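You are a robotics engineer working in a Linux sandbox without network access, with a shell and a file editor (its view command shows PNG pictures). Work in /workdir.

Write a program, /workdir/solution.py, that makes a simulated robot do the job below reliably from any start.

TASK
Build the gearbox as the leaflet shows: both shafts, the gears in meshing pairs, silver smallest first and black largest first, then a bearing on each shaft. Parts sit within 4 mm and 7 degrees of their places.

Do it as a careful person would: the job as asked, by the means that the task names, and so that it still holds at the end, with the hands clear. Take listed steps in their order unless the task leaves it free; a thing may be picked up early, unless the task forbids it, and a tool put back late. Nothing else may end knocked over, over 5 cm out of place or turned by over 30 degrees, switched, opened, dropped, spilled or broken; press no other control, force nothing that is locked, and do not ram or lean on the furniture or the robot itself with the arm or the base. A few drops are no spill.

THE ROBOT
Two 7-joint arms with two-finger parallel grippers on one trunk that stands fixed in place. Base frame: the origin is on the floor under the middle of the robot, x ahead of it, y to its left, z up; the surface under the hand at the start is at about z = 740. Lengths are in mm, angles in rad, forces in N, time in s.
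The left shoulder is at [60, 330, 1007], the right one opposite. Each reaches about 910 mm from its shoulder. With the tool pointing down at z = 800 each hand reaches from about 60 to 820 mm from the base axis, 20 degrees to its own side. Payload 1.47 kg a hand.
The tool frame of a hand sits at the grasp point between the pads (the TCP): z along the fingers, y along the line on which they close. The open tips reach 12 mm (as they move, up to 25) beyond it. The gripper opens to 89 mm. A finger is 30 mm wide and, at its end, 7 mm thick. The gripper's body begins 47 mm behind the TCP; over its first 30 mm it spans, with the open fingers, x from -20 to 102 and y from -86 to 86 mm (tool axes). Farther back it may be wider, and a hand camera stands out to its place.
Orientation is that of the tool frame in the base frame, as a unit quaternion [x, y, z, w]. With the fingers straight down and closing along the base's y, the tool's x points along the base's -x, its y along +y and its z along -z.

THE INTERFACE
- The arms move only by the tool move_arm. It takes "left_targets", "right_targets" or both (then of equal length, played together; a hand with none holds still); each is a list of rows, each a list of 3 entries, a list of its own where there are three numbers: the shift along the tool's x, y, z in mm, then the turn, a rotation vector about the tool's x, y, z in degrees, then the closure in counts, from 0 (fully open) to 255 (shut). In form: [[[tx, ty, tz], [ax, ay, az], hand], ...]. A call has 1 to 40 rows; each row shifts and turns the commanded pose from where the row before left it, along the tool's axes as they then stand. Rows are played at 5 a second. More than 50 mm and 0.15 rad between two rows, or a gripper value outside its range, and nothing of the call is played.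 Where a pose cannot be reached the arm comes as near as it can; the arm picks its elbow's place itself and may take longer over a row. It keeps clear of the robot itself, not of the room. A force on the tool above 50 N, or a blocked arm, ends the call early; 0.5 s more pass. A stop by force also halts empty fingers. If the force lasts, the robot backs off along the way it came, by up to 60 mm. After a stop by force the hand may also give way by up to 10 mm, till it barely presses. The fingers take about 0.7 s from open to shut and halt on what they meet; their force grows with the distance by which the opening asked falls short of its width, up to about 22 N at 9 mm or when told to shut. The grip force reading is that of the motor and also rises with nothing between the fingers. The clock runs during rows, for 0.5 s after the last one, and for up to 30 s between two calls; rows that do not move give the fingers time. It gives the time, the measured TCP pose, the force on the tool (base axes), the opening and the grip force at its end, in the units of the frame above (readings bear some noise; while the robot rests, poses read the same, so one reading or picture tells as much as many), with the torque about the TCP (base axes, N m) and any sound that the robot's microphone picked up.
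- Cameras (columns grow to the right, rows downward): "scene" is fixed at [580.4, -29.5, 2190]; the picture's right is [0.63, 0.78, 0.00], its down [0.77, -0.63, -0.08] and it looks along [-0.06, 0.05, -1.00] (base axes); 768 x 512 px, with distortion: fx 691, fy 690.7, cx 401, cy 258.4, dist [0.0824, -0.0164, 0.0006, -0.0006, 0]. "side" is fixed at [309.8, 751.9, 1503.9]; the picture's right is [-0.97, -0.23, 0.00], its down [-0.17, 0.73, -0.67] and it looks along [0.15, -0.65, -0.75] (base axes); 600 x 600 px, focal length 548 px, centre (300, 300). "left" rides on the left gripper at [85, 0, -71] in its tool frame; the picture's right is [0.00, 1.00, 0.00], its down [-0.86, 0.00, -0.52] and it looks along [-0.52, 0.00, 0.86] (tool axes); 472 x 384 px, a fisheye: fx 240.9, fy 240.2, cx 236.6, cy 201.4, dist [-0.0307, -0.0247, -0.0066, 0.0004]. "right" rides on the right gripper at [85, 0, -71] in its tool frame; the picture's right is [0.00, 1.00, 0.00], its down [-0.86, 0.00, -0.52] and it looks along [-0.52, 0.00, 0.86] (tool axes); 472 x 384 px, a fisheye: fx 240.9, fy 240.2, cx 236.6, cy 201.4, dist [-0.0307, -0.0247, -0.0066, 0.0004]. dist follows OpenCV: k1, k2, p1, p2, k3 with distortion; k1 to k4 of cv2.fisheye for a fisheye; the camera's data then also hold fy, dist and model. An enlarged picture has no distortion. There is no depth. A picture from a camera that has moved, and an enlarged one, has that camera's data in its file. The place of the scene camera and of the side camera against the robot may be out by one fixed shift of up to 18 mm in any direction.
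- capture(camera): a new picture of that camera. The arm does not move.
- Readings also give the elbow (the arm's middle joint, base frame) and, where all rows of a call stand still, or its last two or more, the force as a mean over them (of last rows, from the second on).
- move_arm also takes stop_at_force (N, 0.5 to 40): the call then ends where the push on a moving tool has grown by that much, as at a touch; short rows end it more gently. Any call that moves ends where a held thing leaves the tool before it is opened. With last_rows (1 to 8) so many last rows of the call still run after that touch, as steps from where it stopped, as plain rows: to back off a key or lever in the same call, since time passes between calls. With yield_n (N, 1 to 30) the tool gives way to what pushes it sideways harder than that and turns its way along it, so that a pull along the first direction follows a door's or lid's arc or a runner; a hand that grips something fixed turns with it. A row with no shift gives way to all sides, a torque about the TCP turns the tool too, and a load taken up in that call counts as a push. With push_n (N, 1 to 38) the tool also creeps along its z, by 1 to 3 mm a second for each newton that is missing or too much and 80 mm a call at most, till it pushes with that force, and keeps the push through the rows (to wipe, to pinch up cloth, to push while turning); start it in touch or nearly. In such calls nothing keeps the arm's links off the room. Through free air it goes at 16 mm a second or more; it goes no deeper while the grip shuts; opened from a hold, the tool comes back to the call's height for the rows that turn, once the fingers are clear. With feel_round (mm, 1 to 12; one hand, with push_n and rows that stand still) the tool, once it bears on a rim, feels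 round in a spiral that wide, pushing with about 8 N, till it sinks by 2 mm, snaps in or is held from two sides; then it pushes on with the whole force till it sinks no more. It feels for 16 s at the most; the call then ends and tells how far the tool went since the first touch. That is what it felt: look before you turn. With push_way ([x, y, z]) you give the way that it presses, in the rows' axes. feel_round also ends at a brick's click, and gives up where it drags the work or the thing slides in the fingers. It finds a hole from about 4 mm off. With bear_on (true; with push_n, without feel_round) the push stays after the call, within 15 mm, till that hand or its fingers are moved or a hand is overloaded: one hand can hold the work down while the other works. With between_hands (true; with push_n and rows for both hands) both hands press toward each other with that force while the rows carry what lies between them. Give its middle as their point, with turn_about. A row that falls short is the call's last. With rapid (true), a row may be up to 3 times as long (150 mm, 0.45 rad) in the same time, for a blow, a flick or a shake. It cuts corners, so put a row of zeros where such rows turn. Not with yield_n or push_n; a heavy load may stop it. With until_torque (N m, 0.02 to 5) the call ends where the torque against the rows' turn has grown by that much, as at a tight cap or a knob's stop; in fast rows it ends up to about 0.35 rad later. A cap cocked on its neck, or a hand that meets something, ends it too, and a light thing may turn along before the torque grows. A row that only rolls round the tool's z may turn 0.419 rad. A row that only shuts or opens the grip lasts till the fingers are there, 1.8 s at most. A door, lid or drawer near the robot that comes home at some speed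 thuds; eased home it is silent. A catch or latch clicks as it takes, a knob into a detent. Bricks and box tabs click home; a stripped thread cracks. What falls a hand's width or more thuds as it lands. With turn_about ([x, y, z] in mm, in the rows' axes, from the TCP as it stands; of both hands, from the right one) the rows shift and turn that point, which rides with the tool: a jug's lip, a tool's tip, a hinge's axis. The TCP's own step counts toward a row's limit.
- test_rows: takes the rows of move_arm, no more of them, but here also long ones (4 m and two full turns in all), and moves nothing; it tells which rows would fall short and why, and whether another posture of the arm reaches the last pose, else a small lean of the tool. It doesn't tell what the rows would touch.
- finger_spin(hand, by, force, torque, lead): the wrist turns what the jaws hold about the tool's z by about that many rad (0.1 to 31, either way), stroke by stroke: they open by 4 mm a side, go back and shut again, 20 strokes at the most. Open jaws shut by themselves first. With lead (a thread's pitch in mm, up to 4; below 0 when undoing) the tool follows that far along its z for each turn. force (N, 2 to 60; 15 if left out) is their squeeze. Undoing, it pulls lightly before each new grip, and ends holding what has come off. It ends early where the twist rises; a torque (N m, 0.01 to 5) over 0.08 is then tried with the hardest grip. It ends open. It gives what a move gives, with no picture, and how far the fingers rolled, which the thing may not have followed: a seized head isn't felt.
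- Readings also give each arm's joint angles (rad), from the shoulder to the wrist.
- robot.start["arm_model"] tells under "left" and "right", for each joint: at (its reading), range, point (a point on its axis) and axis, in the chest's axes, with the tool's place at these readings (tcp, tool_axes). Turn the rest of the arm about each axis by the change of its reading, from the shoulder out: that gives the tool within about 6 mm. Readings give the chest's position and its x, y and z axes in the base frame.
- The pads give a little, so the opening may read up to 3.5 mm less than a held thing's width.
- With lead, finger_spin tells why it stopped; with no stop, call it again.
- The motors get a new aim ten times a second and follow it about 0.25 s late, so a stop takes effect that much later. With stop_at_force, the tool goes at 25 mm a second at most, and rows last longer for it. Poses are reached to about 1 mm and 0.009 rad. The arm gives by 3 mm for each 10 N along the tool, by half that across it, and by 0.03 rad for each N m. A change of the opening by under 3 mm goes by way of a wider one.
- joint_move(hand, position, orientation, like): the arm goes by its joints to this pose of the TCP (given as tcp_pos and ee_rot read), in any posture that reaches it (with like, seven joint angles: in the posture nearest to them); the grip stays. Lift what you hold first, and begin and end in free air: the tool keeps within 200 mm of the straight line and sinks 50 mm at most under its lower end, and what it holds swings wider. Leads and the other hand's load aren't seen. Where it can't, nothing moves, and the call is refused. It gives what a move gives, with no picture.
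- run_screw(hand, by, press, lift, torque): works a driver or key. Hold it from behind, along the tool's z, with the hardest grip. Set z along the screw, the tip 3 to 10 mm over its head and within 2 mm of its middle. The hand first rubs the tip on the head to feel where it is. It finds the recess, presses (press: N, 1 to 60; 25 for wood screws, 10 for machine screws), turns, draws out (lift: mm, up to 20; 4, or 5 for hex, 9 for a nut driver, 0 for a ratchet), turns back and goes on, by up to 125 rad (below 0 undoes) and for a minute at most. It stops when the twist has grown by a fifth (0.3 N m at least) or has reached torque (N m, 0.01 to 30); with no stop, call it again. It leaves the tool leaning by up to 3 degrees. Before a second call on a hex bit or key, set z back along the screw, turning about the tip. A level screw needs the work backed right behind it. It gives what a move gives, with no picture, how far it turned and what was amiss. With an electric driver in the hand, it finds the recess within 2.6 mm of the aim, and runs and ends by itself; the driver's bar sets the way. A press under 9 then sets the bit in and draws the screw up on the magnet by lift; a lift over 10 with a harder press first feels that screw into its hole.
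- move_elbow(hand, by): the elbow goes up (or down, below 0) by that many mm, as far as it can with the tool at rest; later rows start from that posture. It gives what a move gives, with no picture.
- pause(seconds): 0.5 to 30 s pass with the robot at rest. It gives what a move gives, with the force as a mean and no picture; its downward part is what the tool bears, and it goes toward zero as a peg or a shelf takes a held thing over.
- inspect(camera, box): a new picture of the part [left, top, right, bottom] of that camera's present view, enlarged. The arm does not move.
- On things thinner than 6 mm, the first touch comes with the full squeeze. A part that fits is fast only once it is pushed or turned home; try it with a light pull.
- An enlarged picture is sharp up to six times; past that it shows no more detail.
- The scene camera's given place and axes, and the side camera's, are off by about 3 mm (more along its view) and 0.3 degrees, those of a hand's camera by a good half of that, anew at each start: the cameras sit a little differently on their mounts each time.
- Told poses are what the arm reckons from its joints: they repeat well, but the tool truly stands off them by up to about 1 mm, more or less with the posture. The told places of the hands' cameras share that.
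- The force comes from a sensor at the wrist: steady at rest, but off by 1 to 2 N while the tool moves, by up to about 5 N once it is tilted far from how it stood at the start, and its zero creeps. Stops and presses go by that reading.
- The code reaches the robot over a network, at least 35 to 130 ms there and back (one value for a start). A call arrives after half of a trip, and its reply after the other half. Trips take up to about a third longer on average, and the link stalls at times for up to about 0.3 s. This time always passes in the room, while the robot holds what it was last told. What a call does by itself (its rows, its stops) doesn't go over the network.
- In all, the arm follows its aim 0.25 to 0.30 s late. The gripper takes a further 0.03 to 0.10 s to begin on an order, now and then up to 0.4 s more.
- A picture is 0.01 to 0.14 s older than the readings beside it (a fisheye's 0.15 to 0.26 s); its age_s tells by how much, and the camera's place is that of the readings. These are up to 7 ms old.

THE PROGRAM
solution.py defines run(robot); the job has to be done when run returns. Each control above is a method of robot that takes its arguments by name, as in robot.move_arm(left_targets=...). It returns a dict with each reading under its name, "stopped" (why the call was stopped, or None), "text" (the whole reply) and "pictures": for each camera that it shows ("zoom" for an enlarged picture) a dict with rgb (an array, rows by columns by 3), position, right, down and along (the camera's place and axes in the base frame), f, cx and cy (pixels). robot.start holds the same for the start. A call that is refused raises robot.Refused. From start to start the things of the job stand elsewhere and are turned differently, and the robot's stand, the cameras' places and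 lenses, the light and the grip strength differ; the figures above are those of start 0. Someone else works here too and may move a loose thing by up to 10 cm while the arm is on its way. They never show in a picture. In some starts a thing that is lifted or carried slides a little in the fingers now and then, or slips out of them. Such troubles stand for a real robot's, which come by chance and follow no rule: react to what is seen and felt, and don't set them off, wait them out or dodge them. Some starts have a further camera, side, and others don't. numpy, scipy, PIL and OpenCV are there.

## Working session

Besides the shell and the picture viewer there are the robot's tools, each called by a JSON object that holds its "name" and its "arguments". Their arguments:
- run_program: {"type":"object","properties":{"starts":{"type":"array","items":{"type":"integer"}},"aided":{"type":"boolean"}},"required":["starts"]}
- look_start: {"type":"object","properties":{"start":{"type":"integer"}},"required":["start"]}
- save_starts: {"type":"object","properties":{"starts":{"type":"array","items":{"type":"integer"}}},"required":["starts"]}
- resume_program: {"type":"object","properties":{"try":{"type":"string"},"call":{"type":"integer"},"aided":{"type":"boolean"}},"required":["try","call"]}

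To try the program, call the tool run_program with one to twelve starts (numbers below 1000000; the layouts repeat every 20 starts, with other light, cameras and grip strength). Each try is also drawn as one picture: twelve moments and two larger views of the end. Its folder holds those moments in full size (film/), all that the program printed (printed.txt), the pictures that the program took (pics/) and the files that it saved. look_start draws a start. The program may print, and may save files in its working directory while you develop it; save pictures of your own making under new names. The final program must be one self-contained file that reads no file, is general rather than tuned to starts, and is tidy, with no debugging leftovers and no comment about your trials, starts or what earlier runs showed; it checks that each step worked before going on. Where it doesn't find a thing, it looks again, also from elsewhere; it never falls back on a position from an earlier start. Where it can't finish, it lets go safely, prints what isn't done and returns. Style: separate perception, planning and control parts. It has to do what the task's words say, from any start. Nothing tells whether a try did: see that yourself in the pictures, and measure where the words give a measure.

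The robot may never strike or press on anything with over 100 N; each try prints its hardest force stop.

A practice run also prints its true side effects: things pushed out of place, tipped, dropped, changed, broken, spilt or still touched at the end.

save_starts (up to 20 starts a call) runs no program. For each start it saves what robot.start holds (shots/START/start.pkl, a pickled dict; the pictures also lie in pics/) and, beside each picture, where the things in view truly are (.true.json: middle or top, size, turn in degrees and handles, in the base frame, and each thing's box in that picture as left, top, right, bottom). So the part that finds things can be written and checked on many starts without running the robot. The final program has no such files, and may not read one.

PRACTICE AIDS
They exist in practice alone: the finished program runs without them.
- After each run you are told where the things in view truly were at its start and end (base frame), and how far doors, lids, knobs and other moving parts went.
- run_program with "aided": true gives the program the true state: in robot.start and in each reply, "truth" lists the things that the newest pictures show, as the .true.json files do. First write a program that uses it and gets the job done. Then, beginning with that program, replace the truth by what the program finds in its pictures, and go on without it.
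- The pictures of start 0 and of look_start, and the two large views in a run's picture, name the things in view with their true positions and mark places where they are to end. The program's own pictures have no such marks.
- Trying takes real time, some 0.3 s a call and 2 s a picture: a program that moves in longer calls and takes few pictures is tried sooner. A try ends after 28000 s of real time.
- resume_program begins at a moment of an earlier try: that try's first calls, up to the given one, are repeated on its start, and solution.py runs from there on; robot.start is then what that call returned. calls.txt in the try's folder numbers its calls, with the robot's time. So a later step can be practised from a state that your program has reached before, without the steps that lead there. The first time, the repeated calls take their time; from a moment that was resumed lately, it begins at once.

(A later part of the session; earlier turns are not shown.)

{"name": "run_program", "arguments": {"starts": [85,86,87,81,99,93,90,84]}}

```text
start 85: the program ran to its end; ended at 672 s after 391 calls; force stops 0; side effects: none; picture: runs/023_start85/film.png
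truly, at the start (base frame, mm): crankcase half middle [410.0, -10.0, 768.0], turned -90.0 degrees; main shaft middle [478.0, 287.0, 805.0], turned -90.0 degrees; smallest silver gear middle [391.0, 273.0, 756.0], turned -151.0 degrees; small silver gear middle [378.0, 379.0, 747.0], turned -67.0 degrees; large silver gear middle [250.0, 98.0, 747.0], turned 3.0 degrees; largest silver gear middle [282.0, 344.0, 751.0], turned 81.0 degrees; ball bearing middle [554.0, 109.0, 745.0], turned 15.0 degrees; lay shaft middle [472.0, -297.0, 800.0], turned -91.0 degrees; largest black gear middle [400.0, -301.0, 756.0], turned -101.0 degrees; large black gear middle [291.0, -43.0, 747.0], turned 33.0 degrees; small black gear middle [412.0, -410.0, 747.0], turned -61.0 degrees; smallest black gear middle [233.0, -303.0, 747.0], turned -65.0 degrees; ball bearing middle [581.0, -178.0, 745.0], turned 166.0 degrees; main shaft board middle [390.0, 245.0, 755.0], turned -90.0 degrees; lay shaft board middle [385.0, -254.0, 755.0], turned -91.0 degrees; gearbox leaflet middle [695.0, 124.0, 873.0], turned -91.0 degrees
truly, at the end (base frame, mm): crankcase half middle [410.0, -10.0, 768.0], turned -90.0 degrees; main shaft middle [410.0, -32.0, 810.0], turned -24.0 degrees; smallest silver gear middle [410.0, -32.0, 786.0], turned -152.0 degrees; small silver gear middle [410.0, -32.0, 800.0], turned -88.0 degrees; large silver gear middle [410.0, -32.0, 814.0], turned -176.0 degrees; largest silver gear middle [410.0, -32.0, 828.0], turned 83.0 degrees; ball bearing middle [410.0, -72.0, 840.0], turned 90.0 degrees; lay shaft middle [410.0, -72.0, 805.0], turned -94.0 degrees; largest black gear middle [410.0, -72.0, 786.0], turned -60.0 degrees; large black gear middle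 [410.0, -72.0, 800.0], turned 112.0 degrees; small black gear middle [410.0, -73.0, 814.0], turned -64.0 degrees; smallest black gear middle [410.0, -72.0, 828.0], turned 27.0 degrees; ball bearing middle [410.0, -32.0, 840.0], turned 157.0 degrees; fallen leaf middle [320.0, 580.0, 742.0], turned 153.0 degrees; fallen leaf middle [255.0, 492.0, 742.0], turned -125.0 degrees
truly, parts that move: idle screw turns from 0 (shut) to 540 (open) degrees: 180 at the start, 180 to 180 on the way, 180 at the end; choke knob slides from 0 (shut) to 13 (open) mm: 0 at the start, 0 to 0 on the way, 0 at the end
The gearbox is built.

start 86: the program ran to its end; ended at 762 s after 418 calls; force stops 0; side effects: none; picture: runs/023_start86/film.png
truly, at the start (base frame, mm): crankcase half middle [425.0, -50.0, 768.0], turned -94.0 degrees; main shaft middle [478.0, 237.0, 805.0], turned -90.0 degrees; smallest silver gear middle [261.0, -34.0, 747.0], turned -175.0 degrees; small silver gear middle [438.0, 334.0, 747.0], turned -88.0 degrees; large silver gear middle [280.0, 99.0, 752.0], turned -131.0 degrees; largest silver gear middle [286.0, 323.0, 747.0], turned 177.0 degrees; ball bearing middle [533.0, 137.0, 750.0], turned 98.0 degrees; lay shaft middle [472.0, -364.0, 800.0], turned -93.0 degrees; largest black gear middle [396.0, -416.0, 751.0], turned 50.0 degrees; large black gear middle [271.0, -134.0, 747.0], turned -53.0 degrees; small black gear middle [309.0, -236.0, 756.0], turned -135.0 degrees; smallest black gear middle [280.0, -426.0, 747.0], turned 138.0 degrees; ball bearing middle [489.0, -241.0, 754.0], turned -26.0 degrees; lay shaft board middle [387.0, -317.0, 755.0], turned -93.0 degrees; main shaft board middle [390.0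, 195.0, 755.0], turned -90.0 degrees; oily cotton waste middle [667.0, -334.0, 756.0]
truly, at the end (base frame, mm): crankcase half middle [425.0, -50.0, 768.0], turned -94.0 degrees; main shaft middle [423.0, -71.0, 810.0], turned -31.0 degrees; smallest silver gear middle [423.0, -71.0, 786.0], turned -18.0 degrees; small silver gear middle [423.0, -72.0, 800.0], turned -95.0 degrees; large silver gear middle [423.0, -72.0, 814.0], turned 76.0 degrees; largest silver gear middle [423.0, -71.0, 828.0], turned -22.0 degrees; ball bearing middle [423.0, -71.0, 840.0], turned 45.0 degrees; lay shaft middle [421.0, -111.0, 805.0], turned -94.0 degrees; largest black gear middle [421.0, -111.0, 786.0], turned -117.0 degrees; large black gear middle [420.0, -112.0, 800.0], turned -25.0 degrees; small black gear middle [421.0, -112.0, 814.0], turned -75.0 degrees; smallest black gear middle [420.0, -112.0, 828.0], turned 149.0 degrees; ball bearing middle [421.0, -111.0, 840.0], turned -98.0 degrees; fallen leaf middle [320.0, 530.0, 742.0], turned 153.0 degrees; fallen leaf middle [255.0, 442.0, 742.0], turned -125.0 degrees; big screwdriver middle [606.0, -561.0, 753.0], turned 33.0 degrees
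truly, parts that move: choke knob slides from 0 (shut) to 13 (open) mm: 0 at the start, 0 to 0 on the way, 0 at the end
large silver gear on the main seat: the large silver gear slipped out of the fingers
The gearbox is built.

start 87: the program ran to its end; ended at 704 s after 409 calls; force stops 0; side effects: none; picture: runs/023_start87/film.png
truly, at the start (base frame, mm): crankcase half middle [397.0, -54.0, 768.0], turned 20.0 degrees; main shaft middle [478.0, 237.0, 805.0], turned -90.0 degrees; smallest silver gear middle [243.0, 153.0, 747.0], turned -83.0 degrees; small silver gear middle [281.0, 355.0, 747.0], turned -167.0 degrees; large silver gear middle [380.0, 286.0, 754.0], turned -50.0 degrees; largest silver gear middle [411.0, 370.0, 747.0], turned -43.0 degrees; ball bearing middle [519.0, 157.0, 754.0], turned -141.0 degrees; lay shaft middle [478.0, -357.0, 800.0], turned -90.0 degrees; largest black gear middle [390.0, -300.0, 756.0], turned 113.0 degrees; large black gear middle [272.0, -255.0, 756.0], turned -22.0 degrees; small black gear middle [400.0, -436.0, 747.0], turned 93.0 degrees; smallest black gear middle [323.0, -427.0, 747.0], turned -5.0 degrees; ball bearing middle [529.0, -202.0, 745.0], turned -111.0 degrees; oily cotton waste middle [667.0, -334.0, 756.0]; main shaft board middle [390.0, 195.0, 755.0], turned -90.0 degrees; choke knob middle [748.0, -418.0, 793.0], slid to 0.0 (shut 0.0, open 13.0)
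truly, at the end (base frame, mm): crankcase half middle [397.0, -54.0, 768.0], turned 20.0 degrees; main shaft middle [418.0, -46.0, 810.0], turned 106.0 degrees; smallest silver gear middle [418.0, -47.0, 786.0], turned -88.0 degrees; small silver gear middle [418.0, -46.0, 800.0], turned 86.0 degrees; large silver gear middle [418.0, -47.0, 814.0], turned -112.0 degrees; largest silver gear middle [418.0, -46.0, 828.0], turned -68.0 degrees; ball bearing middle [456.0, -32.0, 840.0], turned 63.0 degrees; lay shaft middle [456.0, -32.0, 805.0], turned -1.0 degrees; largest black gear middle [456.0, -32.0, 786.0], turned 72.0 degrees; large black gear middle [456.0, -33.0, 800.0], turned -61.0 degrees; small black gear middle [456.0, -32.0, 814.0], turned 38.0 degrees; smallest black gear middle [456.0, -32.0, 828.0], turned -82.0 degrees; ball bearing middle [418.0, -46.0, 840.0], turned -168.0 degrees; fallen leaf middle [320.0, 530.0, 742.0], turned 153.0 degrees; fallen leaf middle [255.0, 442.0, 742.0], turned -125.0 degrees
truly, parts that move: choke knob slides from 0 (shut) to 13 (open) mm: 0 at the start, 0 to 0 on the way, 0 at the end; idle screw turns from 0 (shut) to 540 (open) degrees: 180 at the start, 180 to 180 on the way, 180 at the end
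smallest silver gear on the main seat: the smallest silver gear slipped out of the fingers
largest silver gear on the main seat: the largest silver gear slipped out of the fingers
The gearbox is built.

start 81: the program ran to its end; ended at 1352 s after 504 calls; force stops 0; side effects: none; picture: runs/023_start81/film.png
truly, at the start (base frame, mm): crankcase half middle [432.0, -43.0, 768.0], turned -86.0 degrees; main shaft middle [528.0, 237.0, 805.0], turned -90.0 degrees; smallest silver gear middle [271.0, 223.0, 747.0], turned 78.0 degrees; small silver gear middle [409.0, 163.0, 756.0], turned 55.0 degrees; large silver gear middle [287.0, -10.0, 747.0], turned -88.0 degrees; largest silver gear middle [471.0, 343.0, 747.0], turned -111.0 degrees; ball bearing middle [602.0, 302.0, 745.0], turned 65.0 degrees; lay shaft middle [542.0, -347.0, 800.0], turned -92.0 degrees; largest black gear middle [463.0, -336.0, 756.0], turned -150.0 degrees; large black gear middle [305.0, -115.0, 747.0], turned 90.0 degrees; small black gear middle [334.0, -356.0, 756.0], turned -34.0 degrees; smallest black gear middle [419.0, -439.0, 747.0], turned 60.0 degrees; ball bearing middle [676.0, -265.0, 745.0], turned 119.0 degrees; lay shaft board middle [456.0, -302.0, 755.0], turned -92.0 degrees; main shaft board middle [440.0, 195.0, 755.0], turned -90.0 degrees; pebble middle [562.0, 347.0, 742.0], turned -40.0 degrees
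truly, at the end (base frame, mm): crankcase half middle [432.0, -43.0, 768.0], turned -86.0 degrees; main shaft middle [637.0, 89.0, 749.0], turned -170.0 degrees; smallest silver gear middle [271.0, 223.0, 747.0], turned 78.0 degrees; small silver gear middle [409.0, 163.0, 756.0], turned 56.0 degrees; large silver gear middle [287.0, -10.0, 747.0], turned -88.0 degrees; largest silver gear middle [471.0, 343.0, 747.0], turned -111.0 degrees; ball bearing middle [602.0, 302.0, 745.0], turned 65.0 degrees; lay shaft middle [542.0, -347.0, 800.0], turned -92.0 degrees; largest black gear middle [463.0, -336.0, 756.0], turned -150.0 degrees; large black gear middle [305.0, -115.0, 747.0], turned 90.0 degrees; small black gear middle [334.0, -356.0, 756.0], turned -34.0 degrees; smallest black gear middle [419.0, -439.0, 747.0], turned 60.0 degrees; ball bearing middle [676.0, -265.0, 745.0], turned 119.0 degrees; fallen leaf middle [370.0, 530.0, 742.0], turned 153.0 degrees; fallen leaf middle [305.0, 442.0, 742.0], turned -125.0 degrees
truly, parts that move: choke knob slides from 0 (shut) to 13 (open) mm: 0 at the start, 0 to 0 on the way, 0 at the end
main shaft on the main seat: the main shaft slipped out of the fingers
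main shaft on the main seat: the fingers have no room at the main shaft
main shaft on the main seat: the fingers have no room at the main shaft
main shaft on the main seat: the fingers have no room at the main shaft
main shaft on the main seat: the fingers have no room at the main shaft
main shaft on the main seat: the fingers have no room at the main shaft
Stopped: the main shaft is nowhere to be found where the fingers can take it
Not done: main shaft on the main seat, lay shaft on the lay seat, smallest silver gear on the main seat, largest black gear on the lay seat, small silver gear on the main seat, large black gear on the lay seat, large silver gear on the main seat, small black gear on the lay seat, largest silver gear on the main seat, smallest black gear on the lay seat, ball bearing on the main seat, ball bearing on the lay seat

start 99: the program ran to its end; ended at 670 s after 391 calls; force stops 0; side effects: none; picture: runs/023_start99/film.png
truly, at the start (base frame, mm): crankcase half middle [460.0, -60.0, 768.0], turned -90.0 degrees; main shaft middle [528.0, 237.0, 805.0], turned -90.0 degrees; smallest silver gear middle [330.0, 130.0, 756.0], turned 165.0 degrees; small silver gear middle [360.0, 272.0, 756.0], turned -146.0 degrees; large silver gear middle [385.0, 102.0, 753.0], turned -8.0 degrees; largest silver gear middle [312.0, 54.0, 747.0], turned 116.0 degrees; ball bearing middle [609.0, 165.0, 745.0], turned 75.0 degrees; lay shaft middle [528.0, -357.0, 800.0], turned -90.0 degrees; largest black gear middle [449.0, -471.0, 747.0], turned 145.0 degrees; large black gear middle [322.0, -267.0, 756.0], turned -40.0 degrees; small black gear middle [307.0, -94.0, 747.0], turned -18.0 degrees; smallest black gear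 middle [347.0, -376.0, 756.0], turned 46.0 degrees; ball bearing middle [573.0, -281.0, 753.0], turned 33.0 degrees; main shaft board middle [440.0, 195.0, 755.0], turned -90.0 degrees; gearbox leaflet middle [745.0, 92.0, 873.0], turned -90.0 degrees; lay shaft board middle [440.0, -315.0, 755.0], turned -90.0 degrees
truly, at the end (base frame, mm): crankcase half middle [460.0, -60.0, 768.0], turned -90.0 degrees; main shaft middle [460.0, -82.0, 810.0], turned -95.0 degrees; smallest silver gear middle [460.0, -82.0, 786.0], turned -104.0 degrees; small silver gear middle [460.0, -82.0, 800.0], turned -157.0 degrees; large silver gear middle [460.0, -82.0, 814.0], turned -14.0 degrees; largest silver gear middle [460.0, -82.0, 828.0], turned -68.0 degrees; ball bearing middle [460.0, -82.0, 840.0], turned 28.0 degrees; lay shaft middle [460.0, -122.0, 805.0], turned -95.0 degrees; largest black gear middle [460.0, -122.0, 786.0], turned 157.0 degrees; large black gear middle [460.0, -122.0, 800.0], turned -38.0 degrees; small black gear middle [460.0, -122.0, 814.0], turned 168.0 degrees; smallest black gear middle [460.0, -122.0, 828.0], turned -126.0 degrees; ball bearing middle [460.0, -122.0, 840.0], turned 126.0 degrees; fallen leaf middle [370.0, 530.0, 742.0], turned 153.0 degrees; fallen leaf middle [305.0, 442.0, 742.0], turned -125.0 degrees
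truly, parts that move: choke knob slides from 0 (shut) to 13 (open) mm: 0 at the start, 0 to 0 on the way, 0 at the end
small black gear on the lay seat: the fingers closed to 0 mm, not on the small black gear
The gearbox is built.

start 93: the program ran to its end; ended at 635 s after 357 calls; force stops 0; side effects: none; picture: runs/023_start93/film.png
truly, at the start (base frame, mm): crankcase half middle [559.0, -18.0, 768.0], turned 93.0 degrees; main shaft middle [628.0, 287.0, 805.0], turned -90.0 degrees; smallest silver gear middle [525.0, 170.0, 756.0], turned 18.0 degrees; small silver gear middle [383.0, 270.0, 747.0], turned 32.0 degrees; large silver gear middle [438.0, -25.0, 747.0], turned -10.0 degrees; largest silver gear middle [531.0, 287.0, 756.0], turned -109.0 degrees; ball bearing middle [670.0, 164.0, 752.0], turned 55.0 degrees; lay shaft middle [645.0, -319.0, 800.0], turned -91.0 degrees; largest black gear middle [433.0, -100.0, 747.0], turned -103.0 degrees; large black gear middle [564.0, -229.0, 756.0], turned -68.0 degrees; small black gear middle [542.0, -435.0, 747.0], turned -93.0 degrees; smallest black gear middle [422.0, -378.0, 747.0], turned 53.0 degrees; ball bearing middle [704.0, -143.0, 745.0], turned 101.0 degrees; lay shaft board middle [558.0, -275.0, 755.0], turned -91.0 degrees; main shaft board middle [540.0, 245.0, 755.0], turned -90.0 degrees; fallen leaf middle [405.0, 492.0, 742.0], turned -125.0 degrees
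truly, at the end (base frame, mm): crankcase half middle [559.0, -18.0, 768.0], turned 93.0 degrees; main shaft middle [558.0, 4.0, 810.0], turned -179.0 degrees; smallest silver gear middle [558.0, 4.0, 786.0], turned 23.0 degrees; small silver gear middle [557.0, 4.0, 800.0], turned -43.0 degrees; large silver gear middle [558.0, 4.0, 814.0], turned 103.0 degrees; largest silver gear middle [557.0, 4.0, 828.0], turned -128.0 degrees; ball bearing middle [556.0, 44.0, 840.0], turned -31.0 degrees; lay shaft middle [556.0, 44.0, 805.0], turned 84.0 degrees; largest black gear middle [556.0, 44.0, 786.0], turned -60.0 degrees; large black gear middle [555.0, 44.0, 800.0], turned -34.0 degrees; small black gear middle [556.0, 44.0, 814.0], turned 67.0 degrees; smallest black gear middle [555.0, 44.0, 828.0], turned 73.0 degrees; ball bearing middle [558.0, 4.0, 840.0], turned -91.0 degrees; fallen leaf middle [405.0, 492.0, 742.0], turned -125.0 degrees; fallen leaf middle [470.0, 580.0, 742.0], turned 153.0 degrees
truly, parts that move: choke knob slides from 0 (shut) to 13 (open) mm: 0 at the start, 0 to 0 on the way, 0 at the end
The gearbox is built.

start 90: the program ran to its end; ended at 574 s after 354 calls; force stops 0; side effects: none; picture: runs/023_start90/film.png
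truly, at the start (base frame, mm): crankcase half middle [362.0, -87.0, 768.0], turned 33.0 degrees; main shaft middle [478.0, 187.0, 805.0], turned -90.0 degrees; smallest silver gear middle [326.0, 216.0, 756.0], turned 41.0 degrees; small silver gear middle [235.0, 129.0, 747.0], turned -11.0 degrees; large silver gear middle [446.0, 245.0, 750.0], turned -153.0 degrees; largest silver gear middle [469.0, 109.0, 756.0], turned -82.0 degrees; ball bearing middle [549.0, 15.0, 745.0], turned -127.0 degrees; lay shaft middle [478.0, -407.0, 800.0], turned -90.0 degrees; largest black gear middle [306.0, -391.0, 756.0], turned 76.0 degrees; large black gear middle [325.0, -542.0, 747.0], turned 109.0 degrees; small black gear middle [400.0, -270.0, 753.0], turned 129.0 degrees; smallest black gear middle [310.0, -309.0, 756.0], turned 43.0 degrees; ball bearing middle [562.0, -275.0, 745.0], turned -40.0 degrees; lay shaft board middle [390.0, -365.0, 755.0], turned -90.0 degrees; main shaft board middle [390.0, 145.0, 755.0], turned -90.0 degrees; gearbox leaflet middle [693.0, 26.0, 873.0], turned -90.0 degrees
truly, at the end (base frame, mm): crankcase half middle [362.0, -87.0, 768.0], turned 33.0 degrees; main shaft middle [381.0, -75.0, 810.0], turned 120.0 degrees; smallest silver gear middle [381.0, -75.0, 786.0], turned -9.0 degrees; small silver gear middle [381.0, -75.0, 800.0], turned -149.0 degrees; large silver gear middle [380.0, -75.0, 814.0], turned 165.0 degrees; largest silver gear middle [381.0, -75.0, 828.0], turned -120.0 degrees; ball bearing middle [381.0, -75.0, 840.0], turned -103.0 degrees; lay shaft middle [414.0, -54.0, 805.0], turned -126.0 degrees; largest black gear middle [414.0, -54.0, 786.0], turned 66.0 degrees; large black gear middle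 [415.0, -54.0, 800.0], turned 86.0 degrees; small black gear middle [414.0, -53.0, 814.0], turned 67.0 degrees; smallest black gear middle [414.0, -54.0, 828.0], turned -10.0 degrees; ball bearing middle [415.0, -53.0, 840.0], turned -107.0 degrees; fallen leaf middle [320.0, 480.0, 742.0], turned 153.0 degrees; fallen leaf middle [255.0, 392.0, 742.0], turned -125.0 degrees; lay shaft board middle [390.0, -365.0, 755.0], turned -90.0 degrees
truly, parts that move: choke knob slides from 0 (shut) to 13 (open) mm: 0 at the start, 0 to 0 on the way, 0 at the end
The gearbox is built.

start 84: the program ran to its end; ended at 728 s after 405 calls; force stops 0; side effects: none; picture: runs/023_start84/film.png
truly, at the start (base frame, mm): crankcase half middle [463.0, -21.0, 768.0], turned -89.0 degrees; main shaft middle [528.0, 311.0, 805.0], turned -77.0 degrees; smallest silver gear middle [325.0, -14.0, 747.0], turned -132.0 degrees; small silver gear middle [469.0, 233.0, 756.0], turned -165.0 degrees; large silver gear middle [340.0, 73.0, 747.0], turned -26.0 degrees; largest silver gear middle [341.0, 303.0, 756.0], turned -21.0 degrees; ball bearing middle [597.0, -61.0, 745.0], turned -59.0 degrees; lay shaft middle [528.0, -307.0, 800.0], turned -90.0 degrees; largest black gear middle [320.0, -92.0, 747.0], turned -157.0 degrees; large black gear middle [301.0, -211.0, 753.0], turned 31.0 degrees; small black gear middle [427.0, -203.0, 756.0], turned 46.0 degrees; smallest black gear middle [336.0, -325.0, 756.0], turned -74.0 degrees; ball bearing middle [681.0, -133.0, 745.0], turned -165.0 degrees; lay shaft board middle [440.0, -265.0, 755.0], turned -90.0 degrees; main shaft board middle [452.0, 250.0, 755.0], turned -77.0 degrees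; gearbox leaflet middle [753.0, 136.0, 873.0], turned -94.0 degrees
truly, at the end (base frame, mm): crankcase half middle [463.0, -21.0, 768.0], turned -89.0 degrees; main shaft middle [463.0, -43.0, 810.0], turned -9.0 degrees; smallest silver gear middle [463.0, -43.0, 786.0], turned 43.0 degrees; small silver gear middle [463.0, -43.0, 800.0], turned -155.0 degrees; large silver gear middle [463.0, -42.0, 814.0], turned 62.0 degrees; largest silver gear middle [464.0, -43.0, 828.0], turned 64.0 degrees; ball bearing middle [464.0, -43.0, 840.0], turned -144.0 degrees; lay shaft middle [464.0, -83.0, 805.0], turned -92.0 degrees; largest black gear middle [464.0, -83.0, 786.0], turned 61.0 degrees; large black gear middle [464.0, -83.0, 800.0], turned -67.0 degrees; small black gear middle [464.0, -83.0, 814.0], turned -122.0 degrees; smallest black gear middle [464.0, -83.0, 828.0], turned 134.0 degrees; ball bearing middle [464.0, -83.0, 840.0], turned -164.0 degrees; fallen leaf middle [305.0, 492.0, 742.0], turned -125.0 degrees; fallen leaf middle [370.0, 580.0, 742.0], turned 153.0 degrees
truly, parts that move: choke knob slides from 0 (shut) to 13 (open) mm: 0 at the start, 0 to 0 on the way, 0 at the end
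smallest black gear on the lay seat: the smallest black gear slipped out of the fingers
The gearbox is built.
```

```bash
cd /workdir && cp -r src dev/src_023 && wc -l src/* && cat runs/023_start81/log.txt | tail -80
```

```text
  294 src/a_geometry.py
  179 src/b_view.py
  106 src/c_case.py
  355 src/d_parts.py
  441 src/e_plan.py
  222 src/f_arm.py
  430 src/g_job.py
 2027 total
  look_at v123
  look_at v124
  look_at v125
  parts_on [<ball bearing [ 674.74 -264.64  745.  ] tilt 0.0 yaw 121.2 sc 0.99>, <lay shaft [ 541.65 -345.97  771.  ] tilt 0.0 yaw 64.5 sc 0.72>, <largest black gear [ 461.81 -336.08  756.  ] tilt 0.0 yaw 49.6 sc 0.67>]
  play r t1219 n26 <[ 461.81 -336.08  905.  ] tilt 0.0 yaw -120.0> err [-0.31  0.08  0.5 ]/0.6 j -1.6 -1.0 1.3 2.3 1.0 1.4 1.3 el 1178 F [ 0.  0. -0.] op 88.8 
  look_at v126
  parts_on [<largest black gear [ 461.82 -335.76  756.  ] tilt 0.0 yaw -136.7 sc 0.67>, <lay shaft [ 541.13 -346.06  771.  ] tilt 0.0 yaw -153.0 sc 0.58>]
  examine nothing at <largest black gear [ 461.81 -336.08  756.  ] tilt 0.0 yaw 49.6 sc 0.67>
  play r t1225 n13 <[ 200. -630. 1030.] tilt 0.0 yaw -120.0> err [-1.9  1.8 -0.6]/0.4 j -1.9 -0.7 0.6 2.3 0.4 1.4 0.6 el 1266 F [ 0.  0. -0.] op 88.8 
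  unwind t1226 <[ 198.4 -628.3 1028.9] tilt 0.0 yaw -120.0> j -1.4 -0.5 0.2 2.3 0.1 1.3 0.8 el 1285 time: 1226.2 left_tcp_pos: [199.6, 629.5, 1030.6] left_ee_rot: [0.706, 0.708, 0.001, 0.001] left_ft_
  play l t1230 n12 <[ 330.  250. 1010.] tilt 0.0 yaw 90.0> err [ 1.2 -0.1 -1.9]/0.4 j -0.5 -0.9 0.6 2.5 0.4 1.4 1.4 el 1232 F [-0. -1.  0.] op 88.8 
  look_at v127
  look_at v128
  look_at v129
  look_at v130
  parts_on [<smallest silver gear [270.24 221.88 747.  ] tilt 0.0 yaw 50.4 sc 0.87>, <largest silver gear [470.55 342.   747.  ] tilt 0.0 yaw -176.7 sc 0.79>, <small silver gear [410.57 157.94 747.  ] tilt 0.0 yaw 101.3 sc 0.77>]
  play l t1237 n7 <[410.57 157.94 905.  ] tilt 0.0 yaw 90.0> err [0.33 1.26 0.6 ]/0.4 j -0.7 -0.4 1.1 2.4 0.4 1.0 1.7 el 1285 F [ 0. -0.  0.] op 88.8 
  look_at v131
  parts_on [<small silver gear [408.72 162.69 756.  ] tilt 0.0 yaw 100.4 sc 0.77>]
  examine nothing at <small silver gear [410.57 157.94 747.  ] tilt 0.0 yaw 101.3 sc 0.77>
  play l t1244 n12 <[ 580.  500. 1010.] tilt 0.0 yaw 90.0> err [-1.3  0.5  1.1]/0.4 j -1.0 0.3 0.8 1.6 -0.2 1.3 1.4 el 1272 F [ 0. -0. -0.] op 88.8 
  look_at v132
  look_at v133
  look_at v134
  look_at v135
  parts_on [<None [485. 369. 759.] tilt 0.0 yaw 0.0 sc 0.19>, <None [593. 368. 759.] tilt 0.0 yaw 0.0 sc 0.18>]
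  play l t1251 n8 <[485. 369. 905.] tilt 0.0 yaw 90.0> err [ 0.7 -0.4 -0.4]/0.4 j -1.0 -0.1 0.9 2.3 0.1 0.9 1.4 el 1301 F [ 0. -1.  0.] op 88.8 
  look_at v136
  parts_on [<largest silver gear [471.23 342.44 747.  ] tilt 0.0 yaw 85.1 sc 0.79>]
  examine nothing at <None [485. 369. 759.] tilt 0.0 yaw 0.0 sc 0.19>
  play l t1258 n14 <[ 200.  630. 1030.] tilt 0.0 yaw 90.0> err [-0.7 -1.6  0.3]/0.2 j -1.2 -0.5 0.1 2.3 0.0 1.3 0.4 el 1288 F [ 0. -0. -0.] op 88.8 
  unwind t1259 <[ 199.3  628.3 1030.2] tilt 0.0 yaw 90.0> j -1.1 -0.5 0.0 2.3 0.0 1.3 0.4 el 1287 time: 1258.6 left_tcp_pos: [199.3, 628.3, 1030.2] left_ee_rot: [0.706, 0.708, 0.001, 0.001] left_ft_
  play r t1262 n12 <[ 330. -250. 1010.] tilt 0.0 yaw -120.0> err [ 0.   0.2 -0.8]/0.4 j -1.0 -1.2 0.8 2.4 0.7 1.7 1.6 el 1147 F [-0. -0. -0.] op 88.8 
  look_at v137
  look_at v138
  look_at v139
  look_at v140
  parts_on [<largest black gear [ 460.87 -335.31  756.  ] tilt 0.0 yaw 169.7 sc 0.73>, <small black gear [ 332.91 -355.96  756.  ] tilt 0.0 yaw 138.1 sc 0.64>, <large black gear [ 303.2  -115.04  747.  ] tilt 0.0 yaw -90.6 sc 0.62>, <None [ 373. -175.  759.] tilt 0.0 yaw 0.0 sc 0.21>]
  play r t1275 n17 <[ 373. -175.  905.] tilt 0.0 yaw -15.0> err [ 0.3 -0.3 -0.8]/0.5 j 0.4 -0.3 0.1 2.6 0.0 0.9 0.7 el 1301 F [-0. -0. -0.] op 88.8 
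  look_at v141
  parts_on [<large black gear [ 303.67 -116.15  747.  ] tilt 0.0 yaw -30.2 sc 0.65>]
  examine nothing at <None [ 373. -175.  759.] tilt 0.0 yaw 0.0 sc 0.21>
  play r t1283 n16 <[ 200. -630. 1030.] tilt 0.0 yaw -15.0> err [-1.2  1.1  1.2]/0.4 j -0.0 -0.8 -0.8 2.3 -0.6 1.5 -0.3 el 1228 F [-0. -0. -0.] op 88.8 
  unwind t1284 <[ 198.5 -628.8 1030.9] tilt 0.0 yaw -15.0> j -0.7 -0.6 -0.3 2.3 -0.2 1.3 -0.7 el 1283 time: 1284.2 left_tcp_pos: [199.4, 628.6, 1030.3] left_ee_rot: [0.705, 0.709, 0.003, 0.001] left_ft_
  play l t1287 n8 <[ 330.  500. 1010.] tilt 0.0 yaw 90.0> err [0.  0.1 0.6]/0.4 j -1.0 -0.6 0.3 2.4 0.2 1.3 0.8 el 1279 F [ 0. -0. -0.] op 88.8 
  look_at v142
  look_at v143
  look_at v144
  look_at v145
  parts_on [<None [453. 367. 759.] tilt 0.0 yaw 0.0 sc 0.21>]
  play l t1301 n13 <[453. 367. 905.] tilt 0.0 yaw 15.0> err [ 0.7  0.1 -0.6]/0.2 j -0.6 -0.2 0.5 2.4 0.1 0.9 0.1 el 1304 F [-0. -0. -0.] op 88.8 
  look_at v146
  parts_on [<largest silver gear [470.88 342.63 747.  ] tilt 0.0 yaw 36.1 sc 0.74>]
  examine nothing at <None [453. 367. 759.] tilt 0.0 yaw 0.0 sc 0.21>
  play l t1305 n13 <[ 200.  630. 1030.] tilt 0.0 yaw 15.0> err [-1.4 -0.8  0.2]/0.2 j -0.9 -0.5 -0.2 2.3 -0.1 1.3 -0.8 el 1286 F [ 1. -1.  0.] op 88.8 
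  unwind t1306 <[ 198.6  629.2 1030.2] tilt 0.0 yaw 15.0> j -1.1 -0.5 -0.1 2.3 -0.0 1.3 -0.8 el 1287 time: 1306.2 left_tcp_pos: [198.6, 629.2, 1030.2] left_ee_rot: [0.991, 0.132, 0.0, -0.001] left_ft_f
  play r t1310 n12 <[ 580. -500. 1010.] tilt 0.0 yaw -15.0> err [ 0.3 -1.7  1.2]/0.6 j -0.4 0.2 0.1 1.6 -0.0 1.3 -0.0 el 1280 F [-0. -0. -0.] op 88.8 
  look_at v147
  look_at v148
  look_at v149
  look_at v150
  parts_on [<None [ 442. -448.  759.] tilt 0.0 yaw 0.0 sc 0.24>, <None [ 691. -386.  759.] tilt 0.0 yaw 0.0 sc 0.20>, <None [ 714. -392.  759.] tilt 0.0 yaw 0.0 sc 0.19>]
  play r t1325 n8 <[ 442. -448.  905.] tilt 0.0 yaw -15.0> err [ 1.1  0.3 -0.4]/0.6 j -0.4 -0.2 0.1 2.4 0.0 0.9 -0.0 el 1305 F [ 0. -0. -0.] op 88.8 
  look_at v151
  parts_on [<smallest black gear [ 417.96 -438.6   747.  ] tilt 0.0 yaw -20.3 sc 0.65>]
  examine nothing at <None [ 442. -448.  759.] tilt 0.0 yaw 0.0 sc 0.24>
  play r t1331 n8 <[ 330. -500. 1010.] tilt 0.0 yaw -15.0> err [-0.7  1.  -0.3]/0.6 j -0.5 -0.6 -0.1 2.4 -0.0 1.3 -0.3 el 1283 F [-0. -0. -0.] op 88.8 
  look_at v152
  look_at v153
  look_at v154
  look_at v155
  parts_on [<smallest black gear [ 417.64 -438.85  747.  ] tilt 0.0 yaw -100.0 sc 0.56>, <None [ 333. -359.  759.] tilt 0.0 yaw 0.0 sc 0.28>]
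  play r t1343 n7 <[ 333. -359.  905.] tilt 0.0 yaw -15.0> err [ 0.4 -1.4 -1. ]/0.5 j -0.3 -0.6 0.2 2.8 0.1 1.0 0.0 el 1273 F [-0. -0. -0.] op 88.8 
  look_at v156
  parts_on [<small black gear [ 333.04 -356.42  756.  ] tilt 0.0 yaw -16.7 sc 0.56>]
  examine nothing at <None [ 333. -359.  759.] tilt 0.0 yaw 0.0 sc 0.28>
  !! find Failure('the main shaft is nowhere to be found where the fingers can take it')
  play r t1347 n4 <[ 340.  -360.4  904. ] tilt 0.0 yaw -15.0> err [ 0.3  0.5 -0.1]/0.5 j -0.3 -0.6 0.2 2.8 0.1 1.0 0.0 el 1276 F [-0. -0. -0.] op 88.8 
  play r t1350 n12 <[ 200. -630. 1030.] tilt 0.0 yaw -15.0> err [-1.9  0.7  0.7]/0.4 j -0.6 -0.6 -0.4 2.3 -0.2 1.3 -0.7 el 1280 F [-0. -0. -0.] op 88.8 
  unwind t1352 <[ 198.1 -629.4 1030.4] tilt 0.0 yaw -15.0> j -1.0 -0.5 -0.1 2.3 -0.0 1.3 -0.8 el 1288 time: 1351.8 left_tcp_pos: [198.6, 629.2, 1030.2] left_ee_rot: [0.991, 0.132, 0.0, -0.001] left_ft_f
```

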